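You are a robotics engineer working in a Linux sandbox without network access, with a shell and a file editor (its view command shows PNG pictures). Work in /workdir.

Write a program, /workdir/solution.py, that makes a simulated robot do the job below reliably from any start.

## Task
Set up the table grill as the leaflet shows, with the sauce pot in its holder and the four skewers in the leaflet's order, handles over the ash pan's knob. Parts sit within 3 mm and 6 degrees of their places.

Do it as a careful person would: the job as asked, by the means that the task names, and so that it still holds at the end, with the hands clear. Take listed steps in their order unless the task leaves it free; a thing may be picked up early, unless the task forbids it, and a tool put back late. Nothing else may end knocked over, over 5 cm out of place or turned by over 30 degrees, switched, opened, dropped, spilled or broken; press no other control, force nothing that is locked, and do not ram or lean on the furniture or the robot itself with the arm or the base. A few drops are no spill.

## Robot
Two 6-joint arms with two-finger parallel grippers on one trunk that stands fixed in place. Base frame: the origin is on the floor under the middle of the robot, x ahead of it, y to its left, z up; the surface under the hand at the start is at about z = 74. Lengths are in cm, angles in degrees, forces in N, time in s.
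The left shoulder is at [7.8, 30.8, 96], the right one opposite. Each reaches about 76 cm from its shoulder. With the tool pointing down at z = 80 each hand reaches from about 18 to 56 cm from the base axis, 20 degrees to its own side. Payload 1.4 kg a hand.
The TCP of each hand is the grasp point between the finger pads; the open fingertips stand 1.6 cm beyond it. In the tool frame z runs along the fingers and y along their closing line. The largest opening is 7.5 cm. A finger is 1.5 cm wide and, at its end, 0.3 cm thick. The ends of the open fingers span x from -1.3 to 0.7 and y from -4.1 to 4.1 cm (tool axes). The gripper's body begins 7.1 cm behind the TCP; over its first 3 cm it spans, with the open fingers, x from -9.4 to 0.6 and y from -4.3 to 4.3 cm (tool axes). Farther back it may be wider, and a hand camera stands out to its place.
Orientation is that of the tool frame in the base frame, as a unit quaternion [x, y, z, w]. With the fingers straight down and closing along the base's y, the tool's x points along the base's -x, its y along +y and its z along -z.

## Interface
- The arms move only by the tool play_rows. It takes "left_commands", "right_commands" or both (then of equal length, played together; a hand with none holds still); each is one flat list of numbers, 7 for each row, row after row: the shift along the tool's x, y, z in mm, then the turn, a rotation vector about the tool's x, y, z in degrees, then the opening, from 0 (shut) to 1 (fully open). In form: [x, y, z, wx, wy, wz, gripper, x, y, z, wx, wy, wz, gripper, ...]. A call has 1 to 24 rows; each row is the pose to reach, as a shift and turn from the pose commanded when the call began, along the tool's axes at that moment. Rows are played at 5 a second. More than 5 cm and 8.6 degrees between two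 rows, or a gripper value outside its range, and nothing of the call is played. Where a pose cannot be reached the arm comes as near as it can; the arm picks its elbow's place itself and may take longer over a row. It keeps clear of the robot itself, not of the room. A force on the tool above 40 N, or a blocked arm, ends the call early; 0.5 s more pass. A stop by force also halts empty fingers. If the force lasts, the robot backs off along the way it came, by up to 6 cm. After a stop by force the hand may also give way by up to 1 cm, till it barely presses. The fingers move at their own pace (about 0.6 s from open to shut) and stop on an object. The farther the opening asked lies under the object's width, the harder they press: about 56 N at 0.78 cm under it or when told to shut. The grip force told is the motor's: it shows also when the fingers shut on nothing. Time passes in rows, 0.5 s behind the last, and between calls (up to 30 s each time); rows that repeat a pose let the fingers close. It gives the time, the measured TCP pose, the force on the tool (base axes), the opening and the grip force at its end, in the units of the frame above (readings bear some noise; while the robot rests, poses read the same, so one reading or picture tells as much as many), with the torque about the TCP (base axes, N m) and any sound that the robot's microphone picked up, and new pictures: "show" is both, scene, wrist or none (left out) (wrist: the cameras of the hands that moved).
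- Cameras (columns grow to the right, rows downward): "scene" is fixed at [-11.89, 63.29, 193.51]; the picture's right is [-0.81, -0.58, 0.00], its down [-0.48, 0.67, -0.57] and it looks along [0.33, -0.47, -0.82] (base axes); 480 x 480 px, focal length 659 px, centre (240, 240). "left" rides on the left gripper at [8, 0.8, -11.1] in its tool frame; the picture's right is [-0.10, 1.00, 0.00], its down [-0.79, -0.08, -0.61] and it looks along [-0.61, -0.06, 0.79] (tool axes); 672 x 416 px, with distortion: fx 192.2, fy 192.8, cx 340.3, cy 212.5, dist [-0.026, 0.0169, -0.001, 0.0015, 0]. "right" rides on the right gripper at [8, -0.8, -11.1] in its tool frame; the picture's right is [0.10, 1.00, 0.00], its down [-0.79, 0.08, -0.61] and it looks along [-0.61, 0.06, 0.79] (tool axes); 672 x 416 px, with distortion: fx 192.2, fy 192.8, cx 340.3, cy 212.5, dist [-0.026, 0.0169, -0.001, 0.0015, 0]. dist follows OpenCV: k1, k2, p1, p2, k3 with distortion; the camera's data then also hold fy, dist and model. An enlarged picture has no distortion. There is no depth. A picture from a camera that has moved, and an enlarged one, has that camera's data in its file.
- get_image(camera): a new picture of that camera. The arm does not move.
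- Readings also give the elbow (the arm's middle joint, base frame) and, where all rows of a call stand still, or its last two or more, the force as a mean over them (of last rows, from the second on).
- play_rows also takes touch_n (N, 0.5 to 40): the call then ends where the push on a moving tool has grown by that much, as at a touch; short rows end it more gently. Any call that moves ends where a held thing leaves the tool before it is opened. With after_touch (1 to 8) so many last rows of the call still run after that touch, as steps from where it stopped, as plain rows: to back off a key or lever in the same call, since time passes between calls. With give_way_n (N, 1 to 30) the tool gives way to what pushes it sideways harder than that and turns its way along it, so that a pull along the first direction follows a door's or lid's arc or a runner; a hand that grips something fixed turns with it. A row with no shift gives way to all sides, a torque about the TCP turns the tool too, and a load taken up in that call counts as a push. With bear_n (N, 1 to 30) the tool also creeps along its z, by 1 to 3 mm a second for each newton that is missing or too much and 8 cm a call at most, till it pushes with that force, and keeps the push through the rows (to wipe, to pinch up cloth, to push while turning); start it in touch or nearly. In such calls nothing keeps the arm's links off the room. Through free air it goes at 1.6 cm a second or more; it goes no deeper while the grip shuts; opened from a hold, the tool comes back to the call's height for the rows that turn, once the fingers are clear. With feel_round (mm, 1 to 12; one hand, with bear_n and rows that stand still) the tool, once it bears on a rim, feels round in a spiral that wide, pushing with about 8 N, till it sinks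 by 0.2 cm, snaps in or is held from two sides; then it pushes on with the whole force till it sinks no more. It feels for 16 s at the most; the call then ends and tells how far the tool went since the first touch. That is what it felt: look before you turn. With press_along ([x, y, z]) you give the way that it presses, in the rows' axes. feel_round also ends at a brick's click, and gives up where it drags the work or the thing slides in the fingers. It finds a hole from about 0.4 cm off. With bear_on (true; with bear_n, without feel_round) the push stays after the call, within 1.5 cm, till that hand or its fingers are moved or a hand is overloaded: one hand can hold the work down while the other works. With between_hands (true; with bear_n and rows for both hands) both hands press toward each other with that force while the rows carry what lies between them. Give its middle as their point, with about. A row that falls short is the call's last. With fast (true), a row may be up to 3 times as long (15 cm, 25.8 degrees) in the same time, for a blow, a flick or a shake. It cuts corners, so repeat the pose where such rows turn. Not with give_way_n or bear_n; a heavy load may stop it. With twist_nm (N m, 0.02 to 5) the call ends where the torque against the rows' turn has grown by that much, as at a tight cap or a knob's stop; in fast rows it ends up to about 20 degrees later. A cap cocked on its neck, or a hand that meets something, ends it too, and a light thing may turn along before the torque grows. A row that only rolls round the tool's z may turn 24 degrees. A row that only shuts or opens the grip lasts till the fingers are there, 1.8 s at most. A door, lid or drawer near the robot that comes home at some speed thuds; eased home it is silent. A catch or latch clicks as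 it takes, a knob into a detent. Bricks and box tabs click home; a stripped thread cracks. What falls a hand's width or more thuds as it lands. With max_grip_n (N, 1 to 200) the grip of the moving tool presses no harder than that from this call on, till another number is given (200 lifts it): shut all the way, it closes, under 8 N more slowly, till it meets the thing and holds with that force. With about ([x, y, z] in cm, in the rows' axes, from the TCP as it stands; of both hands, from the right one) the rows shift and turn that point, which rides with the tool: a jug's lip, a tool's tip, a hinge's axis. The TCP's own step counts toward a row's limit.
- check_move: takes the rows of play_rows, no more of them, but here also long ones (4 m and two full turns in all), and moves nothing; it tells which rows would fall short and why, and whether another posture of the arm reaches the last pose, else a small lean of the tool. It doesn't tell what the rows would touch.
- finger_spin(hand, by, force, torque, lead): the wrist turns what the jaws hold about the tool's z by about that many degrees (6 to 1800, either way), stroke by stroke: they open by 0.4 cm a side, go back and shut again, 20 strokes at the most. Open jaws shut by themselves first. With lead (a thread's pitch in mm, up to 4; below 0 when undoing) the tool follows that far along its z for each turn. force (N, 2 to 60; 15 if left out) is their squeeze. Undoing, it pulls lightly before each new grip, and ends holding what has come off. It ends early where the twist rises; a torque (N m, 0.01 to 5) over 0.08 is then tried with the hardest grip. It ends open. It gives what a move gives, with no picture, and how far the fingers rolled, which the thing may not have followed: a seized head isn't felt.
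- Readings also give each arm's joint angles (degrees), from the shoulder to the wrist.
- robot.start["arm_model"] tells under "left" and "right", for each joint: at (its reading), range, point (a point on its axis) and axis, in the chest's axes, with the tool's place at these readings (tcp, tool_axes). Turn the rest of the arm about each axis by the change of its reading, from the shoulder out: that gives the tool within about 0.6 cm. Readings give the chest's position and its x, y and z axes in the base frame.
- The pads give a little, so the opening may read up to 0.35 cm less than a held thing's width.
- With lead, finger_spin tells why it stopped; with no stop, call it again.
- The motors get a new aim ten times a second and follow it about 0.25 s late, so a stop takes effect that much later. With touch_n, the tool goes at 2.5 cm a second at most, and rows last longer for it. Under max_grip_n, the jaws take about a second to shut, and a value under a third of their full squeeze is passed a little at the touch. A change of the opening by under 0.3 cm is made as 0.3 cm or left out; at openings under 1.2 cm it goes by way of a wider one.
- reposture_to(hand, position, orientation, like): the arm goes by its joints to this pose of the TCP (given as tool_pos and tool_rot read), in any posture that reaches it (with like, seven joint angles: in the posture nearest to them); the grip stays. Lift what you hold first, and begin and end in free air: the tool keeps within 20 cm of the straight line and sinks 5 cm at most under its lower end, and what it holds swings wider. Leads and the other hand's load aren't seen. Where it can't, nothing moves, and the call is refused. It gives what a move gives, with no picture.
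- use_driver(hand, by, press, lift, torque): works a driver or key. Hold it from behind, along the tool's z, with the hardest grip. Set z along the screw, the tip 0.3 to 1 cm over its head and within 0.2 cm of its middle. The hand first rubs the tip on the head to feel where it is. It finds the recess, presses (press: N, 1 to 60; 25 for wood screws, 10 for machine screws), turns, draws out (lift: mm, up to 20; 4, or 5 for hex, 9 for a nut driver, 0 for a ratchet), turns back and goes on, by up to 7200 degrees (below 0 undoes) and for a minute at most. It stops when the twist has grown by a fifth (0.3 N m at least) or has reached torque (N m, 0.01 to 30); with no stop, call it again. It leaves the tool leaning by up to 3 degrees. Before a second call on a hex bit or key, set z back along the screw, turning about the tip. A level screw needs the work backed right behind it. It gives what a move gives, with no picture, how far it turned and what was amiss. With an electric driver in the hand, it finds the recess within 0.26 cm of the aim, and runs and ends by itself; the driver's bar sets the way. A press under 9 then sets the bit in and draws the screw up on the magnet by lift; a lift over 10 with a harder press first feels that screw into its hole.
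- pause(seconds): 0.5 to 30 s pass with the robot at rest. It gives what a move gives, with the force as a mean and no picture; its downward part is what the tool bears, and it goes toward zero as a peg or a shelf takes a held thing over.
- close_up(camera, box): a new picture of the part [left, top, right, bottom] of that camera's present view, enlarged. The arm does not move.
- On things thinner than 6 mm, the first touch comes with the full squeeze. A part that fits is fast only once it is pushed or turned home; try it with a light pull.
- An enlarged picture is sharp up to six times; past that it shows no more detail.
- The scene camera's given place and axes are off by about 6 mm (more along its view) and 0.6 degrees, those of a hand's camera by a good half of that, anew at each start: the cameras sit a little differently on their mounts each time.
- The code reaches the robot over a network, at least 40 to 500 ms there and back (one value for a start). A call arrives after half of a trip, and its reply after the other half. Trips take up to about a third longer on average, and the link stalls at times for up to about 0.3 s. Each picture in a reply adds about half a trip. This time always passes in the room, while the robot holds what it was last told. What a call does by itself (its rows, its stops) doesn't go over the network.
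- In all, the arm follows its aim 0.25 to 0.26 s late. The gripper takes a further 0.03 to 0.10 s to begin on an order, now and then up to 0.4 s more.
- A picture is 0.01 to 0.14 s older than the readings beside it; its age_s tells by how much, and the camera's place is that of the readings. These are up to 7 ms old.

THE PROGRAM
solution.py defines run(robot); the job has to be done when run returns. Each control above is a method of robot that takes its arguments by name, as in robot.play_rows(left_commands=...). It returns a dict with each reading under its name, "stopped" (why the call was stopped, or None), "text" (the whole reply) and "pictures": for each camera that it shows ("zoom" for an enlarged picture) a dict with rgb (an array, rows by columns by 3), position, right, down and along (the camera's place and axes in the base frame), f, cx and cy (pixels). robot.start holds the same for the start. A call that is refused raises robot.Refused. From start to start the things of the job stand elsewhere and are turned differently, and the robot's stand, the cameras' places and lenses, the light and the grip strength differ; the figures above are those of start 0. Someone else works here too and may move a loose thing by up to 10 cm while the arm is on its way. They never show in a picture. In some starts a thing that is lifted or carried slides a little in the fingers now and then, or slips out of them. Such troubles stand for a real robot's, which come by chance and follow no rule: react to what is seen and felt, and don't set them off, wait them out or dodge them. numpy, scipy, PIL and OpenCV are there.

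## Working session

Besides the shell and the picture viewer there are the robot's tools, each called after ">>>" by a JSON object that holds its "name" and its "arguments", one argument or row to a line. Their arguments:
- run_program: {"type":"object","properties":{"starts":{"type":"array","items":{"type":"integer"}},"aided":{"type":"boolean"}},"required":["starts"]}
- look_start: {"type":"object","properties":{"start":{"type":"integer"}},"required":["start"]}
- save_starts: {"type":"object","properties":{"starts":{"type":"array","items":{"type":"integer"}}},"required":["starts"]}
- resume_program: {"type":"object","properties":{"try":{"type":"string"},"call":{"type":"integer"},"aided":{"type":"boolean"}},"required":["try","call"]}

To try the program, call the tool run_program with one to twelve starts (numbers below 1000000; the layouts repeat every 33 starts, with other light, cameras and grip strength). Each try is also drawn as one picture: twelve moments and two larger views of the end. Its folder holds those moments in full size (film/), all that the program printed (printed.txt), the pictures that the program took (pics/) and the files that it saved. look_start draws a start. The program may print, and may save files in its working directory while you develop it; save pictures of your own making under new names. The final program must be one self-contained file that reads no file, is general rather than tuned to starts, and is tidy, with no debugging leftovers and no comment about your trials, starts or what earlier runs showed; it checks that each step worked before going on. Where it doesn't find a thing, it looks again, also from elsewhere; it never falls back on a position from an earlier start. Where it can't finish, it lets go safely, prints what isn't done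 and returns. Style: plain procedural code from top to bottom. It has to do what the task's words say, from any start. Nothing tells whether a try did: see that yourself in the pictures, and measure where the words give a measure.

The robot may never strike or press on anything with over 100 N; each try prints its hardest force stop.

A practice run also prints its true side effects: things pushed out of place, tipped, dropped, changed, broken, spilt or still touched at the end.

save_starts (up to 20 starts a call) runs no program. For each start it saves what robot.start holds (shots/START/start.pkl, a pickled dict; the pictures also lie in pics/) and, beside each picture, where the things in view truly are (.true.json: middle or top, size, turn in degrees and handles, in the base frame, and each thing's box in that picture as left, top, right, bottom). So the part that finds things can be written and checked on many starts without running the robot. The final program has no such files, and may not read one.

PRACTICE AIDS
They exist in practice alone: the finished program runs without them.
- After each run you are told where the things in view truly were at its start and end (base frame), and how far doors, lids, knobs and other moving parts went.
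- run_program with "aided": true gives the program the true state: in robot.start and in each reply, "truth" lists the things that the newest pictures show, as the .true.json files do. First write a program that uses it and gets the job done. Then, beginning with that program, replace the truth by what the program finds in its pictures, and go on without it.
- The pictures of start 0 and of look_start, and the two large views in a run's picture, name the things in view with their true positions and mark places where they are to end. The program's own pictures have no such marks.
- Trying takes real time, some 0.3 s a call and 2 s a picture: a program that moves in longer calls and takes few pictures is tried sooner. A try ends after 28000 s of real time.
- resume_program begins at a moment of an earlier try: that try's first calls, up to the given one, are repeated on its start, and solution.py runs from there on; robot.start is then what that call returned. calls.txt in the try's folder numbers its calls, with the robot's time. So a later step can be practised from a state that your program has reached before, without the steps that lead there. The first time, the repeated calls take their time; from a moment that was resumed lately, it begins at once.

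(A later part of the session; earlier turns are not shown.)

>>> {"name": "run_program", "arguments": {
  "starts": [338,340,341,343,345,346,347,348],
  "aided": true
}}

```text
start 338: the program ran to its end; ended at 1134 s after 461 calls; force stops 0; side effects: none; picture: runs/046_start338/film.png
truly, at the start (base frame, cm): table grill middle [42.5, -9.1, 78.6], turned 175.0 degrees; ash pan middle [33.9, 11.8, 75.4], turned -177.0 degrees; fire grate middle [57.6, 15.4, 75.6], turned -157.0 degrees; notched rail middle [50.5, 36.4, 77.4], turned 10.0 degrees; notched rail middle [51.3, 32.1, 77.4], turned 10.0 degrees; sausage skewer middle [45.3, -47.1, 77.3], turned -102.0 degrees; maize skewer middle [47.3, -37.7, 77.3], turned -102.0 degrees; pepper skewer middle [44.3, -51.8, 77.3], turned -102.0 degrees; cheese skewer middle [46.3, -42.4, 77.3], turned -102.0 degrees; sauce pot middle [38.6, -28.0, 76.2], turned 153.0 degrees; rail stand middle [50.9, 34.3, 75.0], turned -80.0 degrees; skewer rest middle [49.2, -45.5, 76.3], turned -102.0 degrees
truly, at the end (base frame, cm): table grill middle [47.6, -12.9, 78.6], turned -66.0 degrees; ash pan middle [44.3, -11.0, 76.8], turned -66.0 degrees; fire grate middle [46.2, -10.2, 80.2], turned 114.0 degrees; notched rail middle [50.9, -8.1, 84.0], turned -66.0 degrees; notched rail middle [41.8, -12.1, 84.0], turned -66.0 degrees; sausage skewer middle [45.3, -47.1, 77.3], turned -102.0 degrees; maize skewer middle [47.3, -37.7, 77.3], turned -102.0 degrees; pepper skewer middle [44.3, -51.8, 77.3], turned -102.0 degrees; cheese skewer middle [46.3, -42.4, 77.3], turned -102.0 degrees; sauce pot middle [38.6, -28.0, 76.2], turned 153.0 degrees; rail stand middle [50.1, 33.4, 75.0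], turned -76.0 degrees; skewer rest middle [49.2, -45.5, 76.3], turned -102.0 degrees
Setback: the ash pan is not seen where it was
Setback: dropped first rail
Setback: dropped second rail
Setback: the first rail has slipped out of the fingers
Setback: the second rail is not seen where it was
Not in place: pot, sausage, maize, pepper, cheese

start 340: the program ran to its end; ended at 1225 s after 529 calls; force stops 0; side effects: tg rail0 on the floor; picture: runs/046_start340/film.png
truly, at the start (base frame, cm): table grill middle [52.8, -23.9, 78.6], turned -83.0 degrees; ash pan middle [43.0, 8.3, 75.4], turned -102.0 degrees; fire grate middle [67.5, 2.8, 75.6], turned -178.0 degrees; notched rail middle [55.7, 28.3, 77.4], turned 2.0 degrees; notched rail middle [55.9, 23.9, 77.4], turned 2.0 degrees; sausage skewer middle [38.4, -58.8, 77.3], turned -89.0 degrees; maize skewer middle [38.3, -49.2, 77.3], turned -89.0 degrees; pepper skewer middle [38.4, -63.6, 77.3], turned -89.0 degrees; cheese skewer middle [38.3, -54.0, 77.3], turned -89.0 degrees; sauce pot middle [38.8, -19.9, 76.2], turned -158.0 degrees; rail stand middle [55.8, 26.1, 75.0], turned -88.0 degrees; skewer rest middle [41.8, -56.4, 76.3], turned -89.0 degrees
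truly, at the end (base frame, cm): table grill middle [49.4, -19.3, 78.6], turned -63.0 degrees; ash pan middle [46.1, -17.5, 76.8], turned -63.0 degrees; fire grate middle [48.0, -16.6, 80.2], turned 117.0 degrees; notched rail middle [64.0, 72.3, 0.4], turned -82.0 degrees; notched rail middle [43.6, -18.7, 84.0], turned 117.0 degrees; sausage skewer middle [38.4, -58.8, 77.3], turned -89.0 degrees; maize skewer middle [38.3, -49.2, 77.3], turned -89.0 degrees; pepper skewer middle [38.4, -63.6, 77.3], turned -89.0 degrees; cheese skewer middle [38.3, -54.0, 77.3], turned -89.0 degrees; sauce pot middle [42.5, -38.1, 76.2], turned 62.0 degrees; skewer rest middle [41.8, -56.4, 76.3], turned -89.0 degrees; rail stand middle [54.7, 26.3, 75.0], turned -88.0 degrees
Setback: the first rail is not seen where it was
Setback: dropped first rail
Setback: dropped second rail
Setback: the fingers do not get round the first rail
Setback: the second rail is not seen where it was
Not in place: pot, sausage, maize, pepper, cheese

start 341: the program ran to its end; ended at 1590 s after 668 calls; force stops 0; side effects: none; picture: runs/046_start341/film.png
truly, at the start (base frame, cm): table grill middle [56.9, -20.0, 78.6], turned -1.0 degrees; ash pan middle [50.8, 7.5, 75.4], turned 89.0 degrees; fire grate middle [74.5, 6.6, 75.6], turned 40.0 degrees; notched rail middle [54.3, 29.3, 77.4], turned 0.0 degrees; notched rail middle [54.3, 24.9, 77.4], turned 0.0 degrees; sausage skewer middle [47.9, -58.6, 77.3], turned -124.0 degrees; maize skewer middle [53.3, -50.7, 77.3], turned -124.0 degrees; pepper skewer middle [45.2, -62.6, 77.3], turned -124.0 degrees; cheese skewer middle [50.6, -54.7, 77.3], turned -124.0 degrees; sauce pot middle [46.2, -7.2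, 76.2], turned 2.0 degrees; rail stand middle [54.3, 27.1, 75.0], turned -90.0 degrees
truly, at the end (base frame, cm): table grill middle [52.1, -19.4, 78.6], turned -62.0 degrees; ash pan middle [48.8, -17.7, 76.8], turned -62.0 degrees; fire grate middle [50.6, -16.6, 80.2], turned -62.0 degrees; notched rail middle [55.0, -14.3, 84.0], turned -62.0 degrees; notched rail middle [46.3, -19.1, 84.0], turned -62.0 degrees; sausage skewer middle [47.9, -58.6, 77.3], turned -124.0 degrees; maize skewer middle [53.3, -50.7, 77.3], turned -124.0 degrees; pepper skewer middle [45.2, -62.6, 77.3], turned -124.0 degrees; cheese skewer middle [50.6, -54.7, 77.3], turned -124.0 degrees; sauce pot middle [47.8, -35.4, 76.2], turned -120.0 degrees; skewer rest middle [52.1, -58.6, 76.3], turned -124.0 degrees; rail stand middle [51.8, 27.0, 75.0], turned -90.0 degrees
Setback: the grate has slipped out of the fingers
Setback: dropped first rail
Setback: the first rail is not seen where it was
Setback: the left arm does not reach far enough
Setback: the first rail cannot be brought to its place
Setback: dropped second rail
Not in place: pot, sausage, maize, pepper, cheese

start 343: the program ran to its end; ended at 1316 s after 482 calls; force stops 0; side effects: none; picture: runs/046_start343/film.png
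truly, at the start (base frame, cm): table grill middle [48.4, -7.5, 78.6], turned 16.0 degrees; ash pan middle [40.6, 14.8, 75.4], turned -98.0 degrees; fire grate middle [60.0, 16.8, 75.6], turned -94.0 degrees; notched rail middle [56.7, 37.6, 77.4], turned -10.0 degrees; notched rail middle [55.9, 33.2, 77.4], turned -10.0 degrees; sausage skewer middle [47.8, -48.5, 77.3], turned -81.0 degrees; maize skewer middle [56.9, -30.2, 75.4], turned -113.0 degrees; pepper skewer middle [48.5, -53.3, 77.3], turned -81.0 degrees; cheese skewer middle [47.1, -43.8, 77.3], turned -81.0 degrees; sauce pot middle [38.7, -28.3, 76.2], turned 178.0 degrees; rail stand middle [56.3, 35.4, 75.0], turned -100.0 degrees
truly, at the end (base frame, cm): table grill middle [47.4, -3.5, 78.6], turned -67.0 degrees; ash pan middle [44.2, -1.4, 76.8], turned -67.0 degrees; fire grate middle [46.3, -0.7, 80.2], turned -67.0 degrees; notched rail middle [50.9, 1.2, 84.0], turned -67.0 degrees; notched rail middle [41.7, -2.7, 84.0], turned -67.0 degrees; sausage skewer middle [47.8, -48.5, 77.3], turned -81.0 degrees; maize skewer middle [56.9, -30.2, 75.4], turned -113.0 degrees; pepper skewer middle [48.5, -53.3, 77.3], turned -81.0 degrees; cheese skewer middle [47.1, -43.8, 77.3], turned -81.0 degrees; sauce pot middle [38.7, -28.3, 76.2], turned 178.0 degrees; skewer rest middle [50.8, -45.7, 76.3], turned -81.0 degrees
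Setback: dropped first rail
Setback: dropped second rail
Not in place: pot, sausage, maize, pepper, cheese

start 345: the program ran to its end; ended at 1271 s after 576 calls; force stops 0; side effects: none; picture: runs/046_start345/film.png
truly, at the start (base frame, cm): table grill middle [40.0, -8.0, 78.6], turned -90.0 degrees; ash pan middle [32.2, 21.5, 75.4], turned -82.0 degrees; fire grate middle [56.7, 26.6, 75.6], turned 180.0 degrees; notched rail middle [42.5, 41.6, 77.4], turned 0.0 degrees; notched rail middle [42.5, 37.2, 77.4], turned 0.0 degrees; sausage skewer middle [35.9, -45.1, 77.3], turned -116.0 degrees; maize skewer middle [51.7, -9.8, 75.4], turned -10.0 degrees; pepper skewer middle [33.8, -49.4, 77.3], turned -116.0 degrees; cheese skewer middle [38.0, -40.8, 77.3], turned -116.0 degrees; sauce pot middle [26.6, -2.0, 76.2], turned 32.0 degrees; rail stand middle [42.5, 39.4, 75.0], turned -90.0 degrees; skewer rest middle [40.0, -44.5, 76.3], turned -116.0 degrees; leaflet middle [69.2, -28.9, 87.3], turned -85.0 degrees
truly, at the end (base frame, cm): table grill middle [45.5, -11.1, 78.6], turned -68.0 degrees; ash pan middle [42.3, -8.9, 76.8], turned -68.0 degrees; fire grate middle [44.4, -8.3, 80.2], turned 112.0 degrees; notched rail middle [49.0, -6.4, 84.0], turned -68.0 degrees; notched rail middle [39.7, -10.1, 84.0], turned -68.0 degrees; sausage skewer middle [35.9, -45.1, 77.3], turned -116.0 degrees; maize skewer middle [52.9, -35.0, 75.4], turned -12.0 degrees; pepper skewer middle [33.8, -49.4, 77.3], turned -116.0 degrees; cheese skewer middle [38.0, -40.8, 77.3], turned -116.0 degrees; sauce pot middle [32.9, 7.6, 76.2], turned 132.0 degrees; skewer rest middle [40.0, -44.5, 76.3], turned -116.0 degrees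; rail stand middle [41.8, 39.1, 75.0], turned -90.0 degrees
Setback: the grate does not go into its place
Setback: dropped first rail
Setback: dropped second rail
Not in place: pot, sausage, maize, pepper, cheese

start 346: the program ran to its end; ended at 1344 s after 513 calls; force stops 0; side effects: tg rail0 on the floor; picture: runs/046_start346/film.png
truly, at the start (base frame, cm): table grill middle [48.4, -13.4, 78.6], turned -62.0 degrees; ash pan middle [37.6, 13.5, 75.4], turned 1.0 degrees; fire grate middle [58.5, 16.8, 75.6], turned -94.0 degrees; notched rail middle [41.4, 36.3, 77.4], turned 0.0 degrees; notched rail middle [41.4, 31.9, 77.4], turned 0.0 degrees; sausage skewer middle [36.8, -46.0, 77.3], turned -99.0 degrees; maize skewer middle [38.3, -36.5, 77.3], turned -99.0 degrees; pepper skewer middle [36.1, -50.7, 77.3], turned -99.0 degrees; cheese skewer middle [37.5, -41.2, 77.3], turned -99.0 degrees; sauce pot middle [30.0, -9.4, 76.2], turned 118.0 degrees; rail stand middle [41.4, 34.1, 75.0], turned -90.0 degrees; skewer rest middle [40.6, -44.1, 76.3], turned -99.0 degrees
truly, at the end (base frame, cm): table grill middle [48.4, -13.4, 78.6], turned -62.0 degrees; ash pan middle [45.1, -11.8, 76.8], turned -62.0 degrees; fire grate middle [46.9, -10.7, 80.2], turned -62.0 degrees; notched rail middle [29.2, 79.0, 0.4], turned 141.0 degrees; notched rail middle [42.5, -13.0, 84.0], turned 118.0 degrees; sausage skewer middle [36.8, -46.0, 77.3], turned -99.0 degrees; maize skewer middle [38.3, -36.5, 77.3], turned -99.0 degrees; pepper skewer middle [36.1, -50.7, 77.3], turned -99.0 degrees; cheese skewer middle [37.5, -41.2, 77.3], turned -99.0 degrees; sauce pot middle [55.8, -34.1, 76.2], turned -102.0 degrees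; skewer rest middle [40.6, -44.1, 76.3], turned -99.0 degrees; rail stand middle [41.1, 34.3, 75.0], turned -90.0 degrees
Setback: the grate is not seen where it was
Setback: the first rail is not seen where it was
Setback: dropped first rail
Setback: dropped second rail
Setback: the second rail is not to be found
Setback: the second rail is not seen where it was
Setback: the second rail is not seen where it was
Setback: the second rail is not seen where it was
Setback: the second rail is not seen where it was
Setback: the second rail is not seen where it was
Setback: the second rail is not seen where it was
Setback: the second rail is not seen where it was
Not in place: second rail, pot, sausage, maize, pepper, cheese

start 347: the program ran to its end; ended at 1032 s after 433 calls; force stops 0; side effects: none; picture: runs/046_start347/film.png
truly, at the start (base frame, cm): table grill middle [52.6, -1.9, 78.6], turned -179.0 degrees; ash pan middle [38.8, 17.6, 75.4], turned 1.0 degrees; fire grate middle [62.6, 24.2, 75.6], turned 3.0 degrees; notched rail middle [46.6, 42.8, 77.4], turned 13.0 degrees; notched rail middle [47.6, 38.5, 77.4], turned 13.0 degrees; sausage skewer middle [40.6, -39.9, 77.3], turned -90.0 degrees; maize skewer middle [55.6, -22.0, 75.4], turned -85.0 degrees; pepper skewer middle [40.6, -44.7, 77.3], turned -90.0 degrees; cheese skewer middle [40.6, -35.1, 77.3], turned -90.0 degrees; sauce pot middle [39.7, -19.6, 76.2], turned -114.0 degrees; skewer rest middle [44.1, -37.5, 76.3], turned -90.0 degrees; rail stand middle [47.1, 40.6, 75.0], turned -77.0 degrees
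truly, at the end (base frame, cm): table grill middle [45.6, -0.6, 78.6], turned -59.0 degrees; ash pan middle [42.1, 1.1, 76.8], turned -59.0 degrees; fire grate middle [44.0, 2.0, 80.2], turned -59.0 degrees; notched rail middle [48.4, 4.6, 84.0], turned -59.0 degrees; notched rail middle [39.8, -0.5, 84.0], turned -59.0 degrees; sausage skewer middle [40.6, -39.9, 77.3], turned -90.0 degrees; maize skewer middle [55.6, -22.0, 75.4], turned -85.0 degrees; pepper skewer middle [40.6, -44.7, 77.3], turned -90.0 degrees; cheese skewer middle [40.6, -35.1, 77.3], turned -90.0 degrees; sauce pot middle [39.7, -19.6, 76.2], turned -114.0 degrees; skewer rest middle [44.1, -37.5, 76.3], turned -90.0 degrees; rail stand middle [46.4, 40.4, 75.0], turned -78.0 degrees
Setback: dropped first rail
Setback: the first rail has slipped out of the fingers
Setback: dropped second rail
Not in place: pot, sausage, maize, pepper, cheese

start 348: the program ran to its end; ended at 1457 s after 554 calls; force stops 0; side effects: none; picture: runs/046_start348/film.png
truly, at the start (base frame, cm): table grill middle [52.4, -13.2, 78.6], turned -106.0 degrees; ash pan middle [35.3, 16.6, 75.4], turned 167.0 degrees; fire grate middle [53.5, 16.0, 75.6], turned -90.0 degrees; notched rail middle [44.1, 34.7, 77.4], turned 2.0 degrees; notched rail middle [44.3, 30.3, 77.4], turned 2.0 degrees; sausage skewer middle [42.5, -47.6, 77.3], turned -79.0 degrees; maize skewer middle [40.6, -38.2, 77.3], turned -79.0 degrees; pepper skewer middle [43.4, -52.3, 77.3], turned -79.0 degrees; cheese skewer middle [41.5, -42.9, 77.3], turned -79.0 degrees; sauce pot middle [30.7, -6.7, 76.2], turned -133.0 degrees; rail stand middle [44.2, 32.5, 75.0], turned -88.0 degrees; skewer rest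 middle [45.4, -44.6, 76.3], turned -79.0 degrees; leaflet middle [74.9, -38.5, 87.3], turned -92.0 degrees
truly, at the end (base frame, cm): table grill middle [49.5, -16.6, 78.6], turned -65.0 degrees; ash pan middle [46.3, -14.7, 76.8], turned -65.0 degrees; fire grate middle [48.2, -13.9, 80.2], turned 115.0 degrees; notched rail middle [52.8, -11.7, 84.0], turned -65.0 degrees; notched rail middle [43.8, -15.9, 84.0], turned 115.0 degrees; sausage skewer middle [42.5, -47.6, 77.3], turned -79.0 degrees; maize skewer middle [40.6, -38.2, 77.3], turned -79.0 degrees; pepper skewer middle [43.4, -52.3, 77.3], turned -79.0 degrees; cheese skewer middle [41.5, -42.9, 77.3], turned -79.0 degrees; sauce pot middle [30.7, -6.7, 76.2], turned -133.0 degrees; rail stand middle [43.6, 32.4, 75.0], turned -88.0 degrees; skewer rest middle [45.4, -44.6, 76.3], turned -79.0 degrees
Setback: the grate does not go into its place
Setback: dropped first rail
Setback: dropped second rail
Setback: the first rail is not seen where it was
Not in place: pot, sausage, maize, pepper, cheese
```

```bash
cd /workdir && cp dev/final_v2.py solution.py; awk '/TROUBLE dropped/{n++} n>=1' runs/046_start340/trace.txt | grep -v "register\|toppled\|  reach\|  locate" | cut -c1-190 | head -120
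```

```text
[343 777 761] TROUBLE dropped first rail 
[344 782 764] STATE first rail
[349 791 774] STATE first rail
[349 791 774] bring second rail 3.74 left 16 first
[354 808 788] look 55 l corr 0.43 1.1 *secon 0.40/2169 
[357 813 792]   RIVAL second rail [0.34 0.21 0.27 0.16 0.43 0.11] [ 0.19 -0.1   0.1  -8.81  0.04 -0.86]
[357 813 792] look 56 l corr 0.36 0.5 first 0.49/1863 *secon 0.58/2520 
[357 813 792] home second rail None 3.60 [1.11 0.78]
[360 820 796] look 57 l corr 0.16 0.5 *secon 0.70/2527 
[360 820 796] home second rail None 3.60 [0.18 0.05]
[363 825 800] look 58 l corr 0.12 0.3 first 0.27/873 *secon 0.55/2276 
[363 825 800] home second rail None 0 [0.27 0.12]
[367 832 806] look 59 l corr 0.05 0.1 *secon 0.62/2344 
[367 832 806] home second rail None 0 [0.07 0.03]
[368 834 807] closed second rail 0.26 [ 0.06 -0.01 -0.02  0.08  0.07  0.14]
[371 843 818] TEXT DROP second rail [ 0.01 -1.92  6.75]
[372 843 819] TEXT ['heard: thud']
[372 844 819] TROUBLE dropped second rail 
[373 849 822] STATE first rail
[373 849 823] bring first rail 3.23 left 50 edgewise
[373 849 823] meeting [27.8  -3.8  90.89 42.62 17.65 42.62] 4
[377 859 830] look 60 l corr 0.36 0.4 *first 0.47/1933 
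[380 865 834] look 61 l corr 0.10 0.2 *first 0.57/1705 
[380 865 834] home first rail None 3.60 [0.36 1.01]
[383 869 838] look 62 l corr 0.10 0.2 *first 0.60/1117 
[383 869 838] home first rail None 3.60 [0.17 0.07]
[386 875 843] look 63 l corr 0.09 0.2 *first 0.52/1312 
[386 875 843] home first rail None 0 [0.5  1.42]
[386 875 843] TROUBLE the fingers do not get round the first rail 
[388 882 848] STATE first rail
[393 890 864] STATE first rail
[393 890 865] bring first rail 3.24 left 49 edgewise
[393 890 865] meeting [27.8  -3.8  90.89 42.62 17.65 42.62] 4
[397 904 874] look 64 l corr 0.17 0.8 *first 0.73/2191 
[400 909 878] look 65 l corr 0.18 0.2 *first 0.76/2215 
[400 909 878] home first rail None 3.60 [0.11 0.57]
[404 918 885] look 66 l corr 0.07 0.2 *first 0.77/2469 
[404 918 885] home first rail None 0 [0.17 0.18]
[406 923 890] closed first rail 3.12 [ 0.2   0.03  0.05  0.02  0.72 -0.04]
[413 944 909] look 67 l corr 0.77 0.6 ash p 0.35/313 *first 0.81/2186 
[418 957 921] look 68 r corr 0.44 1.3 ash p 0.49/926 *first 0.41/1901 
[420 964 928] closed first rail 0.29 [-0.14 -0.15  0.04  0.11  0.51  0.33]
[426 974 938] look 69 r corr 0.24 0.7 *first 0.67/1184 
[426 974 938] done first rail None
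[426 974 938] STATE first rail
[426 974 939] bring first rail 1.18 right 4 True
[435 999 967] look 70 rl corr 0.48 0.9 *grill 0.65/8508 ash p 0.45/1433 *first 0.60/2141  | first rail true [-0.78 -4.22 15.4 ] err [ 0.06 -0.02  0.16] yaw 0.4 tilt 2 est 2.5
[443 1021 990] look 71 rl corr 0.11 0.5 *grill 0.67/8331 ash p 0.41/1272 *first 0.69/1578  | first rail true [-0.16 -4.98 13.1 ] err [ 0.15 -0.    0.09] yaw 0.1 tilt 0 est 0.3
[443 1021 990] home grill first rail 3.25 [0.04 0.11]
[447 1027 998] look 72 rl corr 0.05 0.4 *grill 0.65/8413 ash p 0.47/1067 *first 0.73/1388  | first rail true [-0.12 -4.9  11.3 ] err [ 0.1  -0.06  0.1 ] yaw 0.1 tilt 0 est 0.3
[447 1027 998] home grill first rail 1.25 [0.08 0.16]
[451 1031 1006] look 73 rl corr 0.05 0.3 *grill 0.68/8526 *first 0.75/1244  | first rail true [-0.12 -4.9  10.4 ] err [ 0.14 -0.03  0.06] yaw 0.2 tilt 1 est 0.3
[451 1031 1006] home grill first rail 0.35 [0.11 0.14]
[459 1046 1020] look 74 rl corr 0.11 0.3 *grill 0.65/8158 ash p 0.48/1631 *first 0.55/3078  | first rail true [-0.12 -4.9  10.  ] err [ 0.22 -0.06  0.05] yaw 0.0 tilt 0 est 0.1
[459 1046 1020] done first rail [0.1  0.05 0.05 0.13]
[459 1046 1020] STATE first rail
[459 1046 1020] STATE second rail
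[506 1160 1101] STATE second rail
[506 1160 1101] bring second rail 2.67 left 5 True
[511 1173 1108] look 75 l corr 0.22 0.8 *secon 0.35/2251 
[514 1178 1112] look 76 l corr 0.25 1.0 *secon 0.21/2191 
[514 1178 1115] TROUBLE the second rail is not seen where it was 
[516 1188 1119] STATE second rail
[527 1211 1142] STATE second rail
```

```bash
cd /workdir && awk '/TROUBLE dropped/{n++} n>=1' runs/046_start346/trace.txt | grep -v "register\|toppled\|  reach\|  locate" | cut -c1-190 | head -70
```

```text
[235 587 544] TROUBLE dropped first rail 
[236 592 547] STATE first rail
[242 603 560] STATE first rail
[242 603 561] bring second rail 1.21 left 15 first
[247 620 571] look 38 l corr 0.21 0.6 *secon 0.35/2221 
[250 626 575]   RIVAL second rail [0.34 0.25 0.35 0.08 0.54 0.12] [-0.27 -0.18  0.13 -8.93  0.06 -0.75]
[250 626 575] look 39 l corr 0.07 0.2 *secon 0.68/2356 
[250 626 575] home second rail None 3.60 [1.03 0.6 ]
[253 633 580] look 40 l corr 0.09 0.3 *secon 0.70/2442 
[253 633 580] home second rail None 3.60 [0.1  0.06]
[257 642 586] look 41 l corr 0.13 0.1 *secon 0.59/2529 
[257 642 586] home second rail None 0 [0.1  0.06]
[258 645 588] closed second rail 0.28 [-0.04 -0.01  0.09 -0.07  0.04  0.23]
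[261 653 598] TEXT DROP second rail [ 0.07 -0.76  2.29]
[262 655 599] TROUBLE dropped second rail 
[263 655 602] TEXT ['heard: thud, thud, thud']
[263 660 602] STATE first rail
[263 660 603] bring first rail 4.85 left 37 edgewise
[263 660 603] meeting [33.44  4.69 90.89 43.95 11.78 28.43] 25
[268 672 611] look 42 l corr 0.25 0.5 *first 0.91/1866 
[271 677 615] look 43 l corr 0.13 0.2 *first 0.91/1897 
[271 677 615] home first rail None 3.60 [0.11 0.35]
[274 683 619] look 44 l corr 0.03 0.2 *first 0.91/2019 
[274 683 619] home first rail None 0 [0.13 0.18]
[276 690 623] closed first rail 3.15 [ 0.1  -0.08 -0.01 -0.03  0.18 -0.07]
[283 711 642] look 45 l corr 0.93 1.5 *first 0.89/1682 
[288 726 655] look 46 r corr 0.36 1.6 *first 0.41/2052 
[290 734 662] closed first rail 0.28 [ 0.16  0.01  0.05  0.12 -0.08 -0.26]
[296 744 673] look 47 r corr 0.07 0.2 *first 0.79/1713 
[296 744 673] done first rail None
[296 744 673] STATE first rail
[296 744 673] bring first rail 0.80 right 25 True
[305 767 699] look 48 rl corr 0.65 1.5 *grill 0.72/7580 *first 0.69/2805 peppe 0.47/1453  | first rail true [ 0.12 -4.44 15.7 ] err [ 0.07 -0.03 -0.02] yaw 0.1 tilt 1 est 0.6
[311 783 715] look 49 rl corr 0.20 0.4 *grill 0.75/6904 *first 0.76/2567 peppe 0.48/1220  | first rail true [ 0.06 -4.98 13.3 ] err [ 0.04  0.02 -0.01] yaw 0.0 tilt 0 est 0.1
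[311 783 715] home grill first rail 3.25 [0.12 0.06]
[315 789 723] look 50 rl corr 0.07 0.2 *grill 0.73/6654 *first 0.78/2551 peppe 0.47/1018  | first rail true [-0.03 -4.93 11.4 ] err [0.   0.01 0.  ] yaw -0.1 tilt 1 est 0.5
[315 789 723] home grill first rail 1.25 [0.09 0.22]
[319 795 732] look 51 rl corr 0.09 0.2 *grill 0.75/6666 *first 0.79/2541 peppe 0.48/903  | first rail true [-0.07 -5.02 10.5 ] err [0.01 0.02 0.09] yaw 0.0 tilt 0 est 0.4
[319 795 732] home grill first rail 0.35 [0.06 0.28]
[327 811 746] look 52 rl corr 0.07 0.4 *grill 0.72/7186 *first 0.76/3116 peppe 0.50/553  | first rail true [-0.07 -5.02 10.  ] err [0.06 0.06 0.06] yaw -0.0 tilt 0 est 0.0
[327 811 746] done first rail [-0.01  0.04  0.06  0.04]
[327 811 746] STATE first rail
[327 811 746] STATE second rail
[385 958 856] TROUBLE the second rail is not to be found 
[385 958 856] STATE second rail
[398 994 893] STATE second rail
[398 994 893] bring second rail 1.47 left 16 True
[403 1011 905] look 53 l corr 0.12 0.4 *secon 0.03/2458 
[403 1011 908] TROUBLE the second rail is not seen where it was 
[405 1022 913] STATE second rail
[416 1047 937] STATE second rail
[416 1047 937] bring second rail 2.37 left 4 True
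[421 1064 947] look 54 l corr 0.17 0.5 *secon 0.02/2036 
[421 1064 950] TROUBLE the second rail is not seen where it was 
[423 1075 955] STATE second rail
[433 1097 978] STATE second rail
[433 1097 978] bring second rail 2.67 left 5 True
[438 1115 988] look 55 l corr 0.13 0.6 *secon 0.03/2396 
[438 1115 991] TROUBLE the second rail is not seen where it was 
[440 1126 996] STATE second rail
[451 1150 1019] STATE second rail
[451 1150 1019] bring second rail 5.47 left 16 True
[456 1168 1030] look 56 l corr 0.28 0.5 *secon 0.02/2447 
[456 1168 1032] TROUBLE the second rail is not seen where it was 
[458 1179 1037] STATE second rail
[469 1203 1061] STATE second rail
[469 1203 1061] bring second rail 6.37 left 4 True
[474 1221 1071] look 57 l corr 0.11 0.6 *secon 0.02/2046 
[474 1221 1073] TROUBLE the second rail is not seen where it was 
[476 1231 1078] STATE second rail
```

View /workdir/runs/046_start340/film.png

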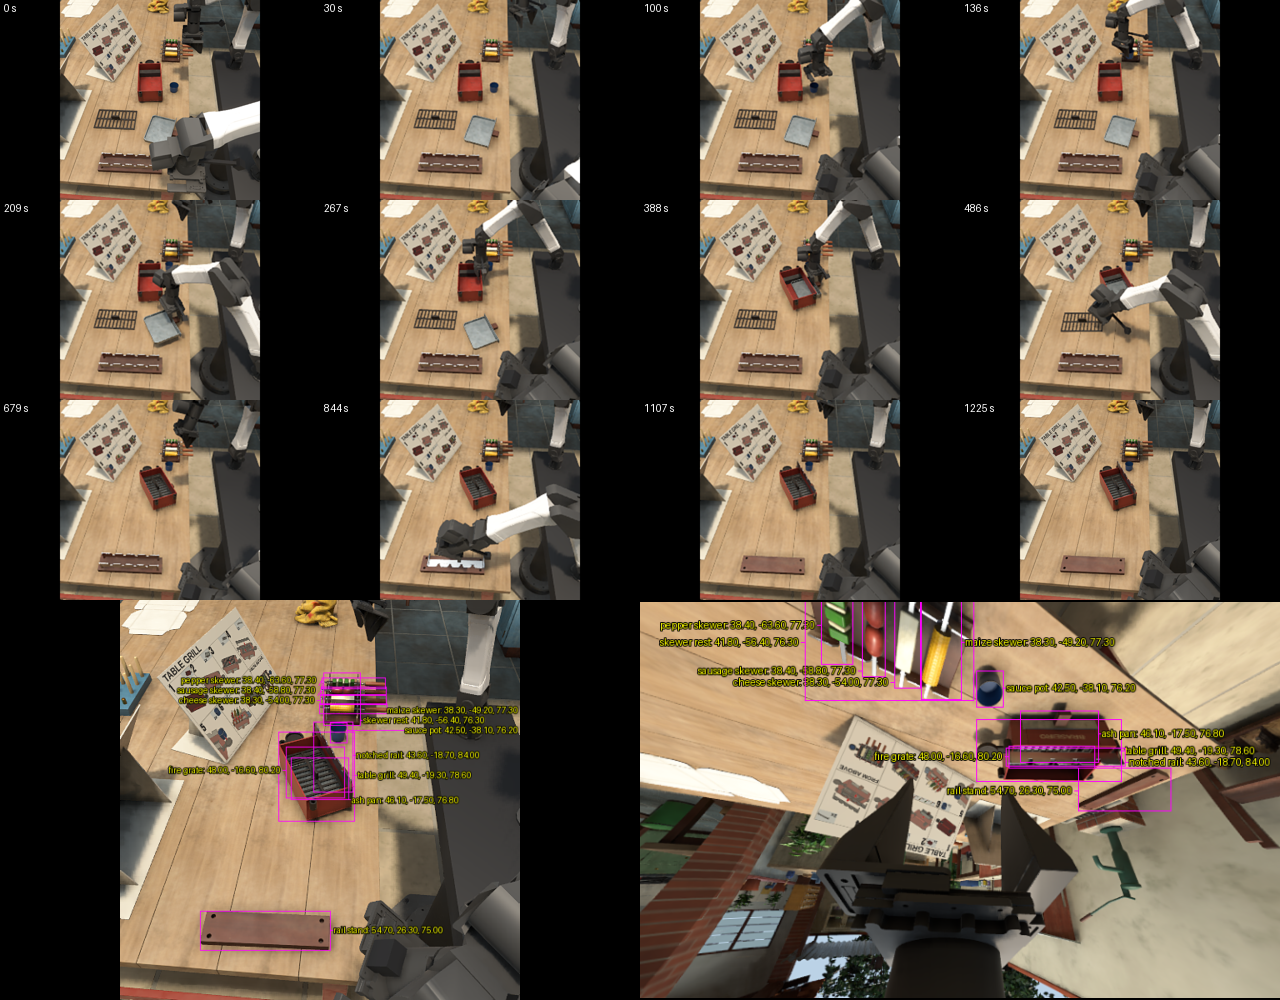

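```bash
cd /workdir && grep -B9 -A1 "^\[527" runs/046_start340/trace.txt | tail -16 | cut -c1-150; for s in 338 347; do echo == $s; grep -v "register\|toppled\|  locate" runs/046_start$s/trace.txt | grep -B14 -A6 "has slipped" | cut -c1-170; done; echo == 341;  grep -v "register\|toppled\|  locate" runs/046_start341/trace.txt | grep -B12 -A14 "does not reach" | cut -c1-170
```

```text
[527 1211 1138]   locate rail stand share 0.67 colour 0.69 length 2396 [55.73 25.77 74.08] 1
[527 1211 1138]   locate rail stand share 0.66 colour 0.69 length 2395 [55.74 25.78 74.  ] 1
[527 1211 1138]   locate rail stand share 0.66 colour 0.73 length 2395 [55.73 25.8  74.  ] -179
[527 1211 1138]   locate rail stand share 0.47 colour 0.72 length 2138 [57.75 25.74 74.  ] -179
[527 1211 1139]   locate second rail share 0.52 colour 0.50 length 2045 [55.83 22.61 74.4 ] 1
[527 1211 1139]   locate second rail share 0.25 colour 0.50 length 1457 [56.08 28.29 74.41] 2
[527 1211 1139]   locate second rail share 0.55 colour 0.50 length 446 [ 53.33 -13.84  80.85] -64
[527 1211 1141]   toppled [-0.59 -0.59 -0.58 -0.58 -0.57 -0.57 -0.57 -0.57 -0.57 -0.56 -0.56 -0.55 -0.55 -0.55 -0.55 -0.55 -0.54 -0.54 -0.53 -0.53 -0.
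[527 1211 1141]   locate second rail share 0.31 colour 0.50 length 2527 [55.29 19.55 77.82] -179
[527 1211 1141]   locate second rail share 0.23 colour 0.50 length 2307 [54.06 24.58 76.24] 1
[527 1211 1141]   locate second rail share 0.23 colour 0.50 length 2502 [54.52 19.49 75.45] -179
[527 1211 1142]   locate second rail share 0.35 colour 0.50 length 2058 [55.3  19.49 76.76] -179
[527 1211 1142]   toppled [-1.19 -1.16 -1.16 -1.13 -1.12 -1.1  -0.99 -0.94 -0.94 -0.85 -0.75 -0.59]
[527 1211 1142]   locate second rail share 0.47 colour 0.50 length 2006 [56.11 22.08 74.31] 1
[527 1211 1142]   locate second rail share 0.48 colour 0.50 length 1914 [56.34 22.   74.93] 1
[527 1211 1142] STATE second rail
== 338
[305 762 723] look 48 l corr 0.05 0.2 *first 0.81/2484 
[305 762 723] home first rail None 3.60 [0.16 0.1 ]
[306 768 726]   reach [0.36 0.24] [-0.34 -0.08 -0.22]
[307 772 727]   reach [0.55 0.44] [ 0.51 -0.11  0.39]
[308 776 729]   reach [0.31 0.17] [ 0.28 -0.04  0.14]
[310 776 731] look 49 l corr 0.04 0.0 *first 0.72/1950 
[310 776 731] home first rail None 1.16 [0.36 0.21]
[311 780 733]   reach [0.36 0.3 ] [-0.32  0.05 -0.26]
[312 784 735]   reach [0.26 0.22] [-0.24 -0.01 -0.2 ]
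[313 787 736]   reach [0.1  0.03] [-0.08  0.06  0.03]
[315 787 738] look 50 l corr 0.03 0.0 *first 0.75/2603 
[315 787 738] home first rail None 1.16 [0.15 0.05]
[317 794 742] closed first rail 3.10 [ 0.86 -0.09  0.28  0.15  1.31  0.39]
[320 802 751] TEXT ['stopped in row 11 (left hand): the held thing left the tool; the commanded pose is now the measured one']
[320 805 751] TROUBLE the first rail has slipped out of the fingers 
[322 812 755] STATE first rail
[327 820 765] STATE first rail
[327 820 766] bring first rail 2.36 left 34 edgewise
[327 820 766] meeting [35.   13.11 90.89 45.    0.    0.  ] 24
[331 834 774] look 51 l corr 0.15 0.6 leafl 0.28/345 *first 0.73/2565 
[332 840 777]   reach [0.14 0.02] [-0.13  0.03  0.01]
== 347
[273 657 618]   reach [0.18 0.34] [-0.16  0.07  0.32]
[275 657 619] look 43 l corr 0.06 0.1 *first 0.85/1887 
[275 657 619] home first rail None 3.60 [0.09 0.36]
[276 662 622]   reach [0.25 0.68] [0.22 0.1  0.64]
[277 666 624]   reach [0.2  0.27] [0.18 0.02 0.23]
[278 669 626]   reach [0.27 0.17] [-0.26  0.   -0.13]
[280 669 627] look 44 l corr 0.03 0.1 *first 0.83/1985 
[280 669 627] home first rail None 0.67 [0.27 0.2 ]
[281 674 629]   reach [0.18 0.35] [-0.17 -0.04 -0.32]
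[282 677 630]   reach [0.04 0.15] [ 0.02 -0.04 -0.14]
[284 677 632] look 45 l corr 0.04 0.0 *first 0.84/2049 
[284 677 632] home first rail None 0.67 [0.06 0.17]
[286 683 635] closed first rail 3.13 [-0.12 -0.1   0.23 -0.01 -0.35  0.02]
[290 696 649] TEXT ['stopped in row 15 (left hand): the held thing left the tool; the commanded pose is now the measured one']
[290 700 649] TROUBLE the first rail has slipped out of the fingers 
[290 700 649] STATE first rail
[296 712 663] STATE first rail
[296 712 664] bring first rail 3.09 left 34 edgewise
[296 712 664] meeting [33.2  21.12 91.48 53.7  14.39 27.64] 27
[301 734 676] look 46 l corr 0.17 0.4 ash p 0.46/500 *first 0.79/1920 
[302 739 678]   reach [0.14 0.07] [0.14 0.02 0.07]
== 341
[502 1220 1054]   reach [0.25 0.44] [-0.18  0.09 -0.34]
[503 1223 1057]   reach [0.42 1.05] [ 0.24 -0.25  0.89]
[504 1227 1060]   reach [0.17 0.04] [ 0.09 -0.15  0.04]
[507 1227 1063]   SLID first rail [0.42 0.47 0.33 0.47] [-0.55 -0.01 -0.86 -0.13 -5.78 -0.13]
[507 1227 1063] look 75 lr corr 0.17 0.1 *grill 0.76/5251 *first 0.57/3538  | first rail true [-0.79 -4.87 14.2 ] err [ 0.9  -0.02  0.15] yaw 0.3 tilt 6 est 5.8
[507 1227 1063] home grill first rail 3.25 [0.19 2.16]
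[508 1233 1069]   reach [0.35 0.1 ] [ 0.25 -0.21  0.01]
[509 1237 1072]   reach [0.22 0.36] [-0.12  0.19  0.35]
[510 1240 1075]   reach [0.27 0.45] [-0.14  0.19 -0.36]
[513 1240 1078]   SLID first rail [0.36 0.56 0.42 0.3 ] [ 0.08  0.01 -0.91  0.02 -0.27  0.02]
[513 1240 1078] look 76 lr corr 0.24 1.2 *grill 0.50/5376 ash p 0.45/2418 skewe 0.18/690 *first 0.60/2876 sausa 0.38/337 maize 0.38/274 peppe 0.22/583 chees 0.45/406 grat
[513 1240 1078] home grill first rail 3.25 [1.03 0.39]
[513 1240 1078] TROUBLE the left arm does not reach far enough 
[514 1248 1084] STATE first rail
[514 1248 1084] bring first rail inf left 0 True
[514 1248 1084] TROUBLE the first rail cannot be brought to its place 
[520 1267 1104]   SLID first rail [0.55 0.63 0.69 0.43] [ 0.78 -0.    0.22  0.01  0.52 -0.04]
[520 1267 1104] look 77 l corr 0.37 0.5 *rail  0.48/653 *first 0.74/2021 secon 0.30/2497  | first rail true [-1.1 -3.5  8.2] err [ 0.49  0.04 -0.47] yaw -0.7 tilt 3 est 2
[521 1273 1108]   reach [0.22 0.37] [ 0.14 -0.12  0.3 ]
[522 1278 1112]   reach [0.1  0.06] [ 0.06 -0.08  0.06]
[524 1278 1114] look 78 l corr 0.06 0.1 *rail  0.85/122 *first 0.73/2023  | first rail true [-0.5 -2.4  7.2] err [ 0.57  0.05 -0.54] yaw 0.5 tilt 0 est 0.1
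[524 1278 1114] home rail stand first rail 3.25 [0.25 0.01]
[525 1282 1117]   reach [0.23 0.26] [ 0.19 -0.1   0.21]
[526 1285 1120]   reach [0.19 0.13] [ 0.15 -0.07  0.09]
[527 1289 1123]   reach [0.05 0.11] [ 0.02 -0.03  0.07]
[529 1289 1124] look 79 l corr 0.04 0.1 *rail  0.87/114 *first 0.71/2022  | first rail true [-0.5 -2.2  7.2] err [ 0.54  0.02 -0.48] yaw 0.2 tilt 0 est 0.2
[529 1289 1124] home rail stand first rail 3.25 [0.07 0.12]
```

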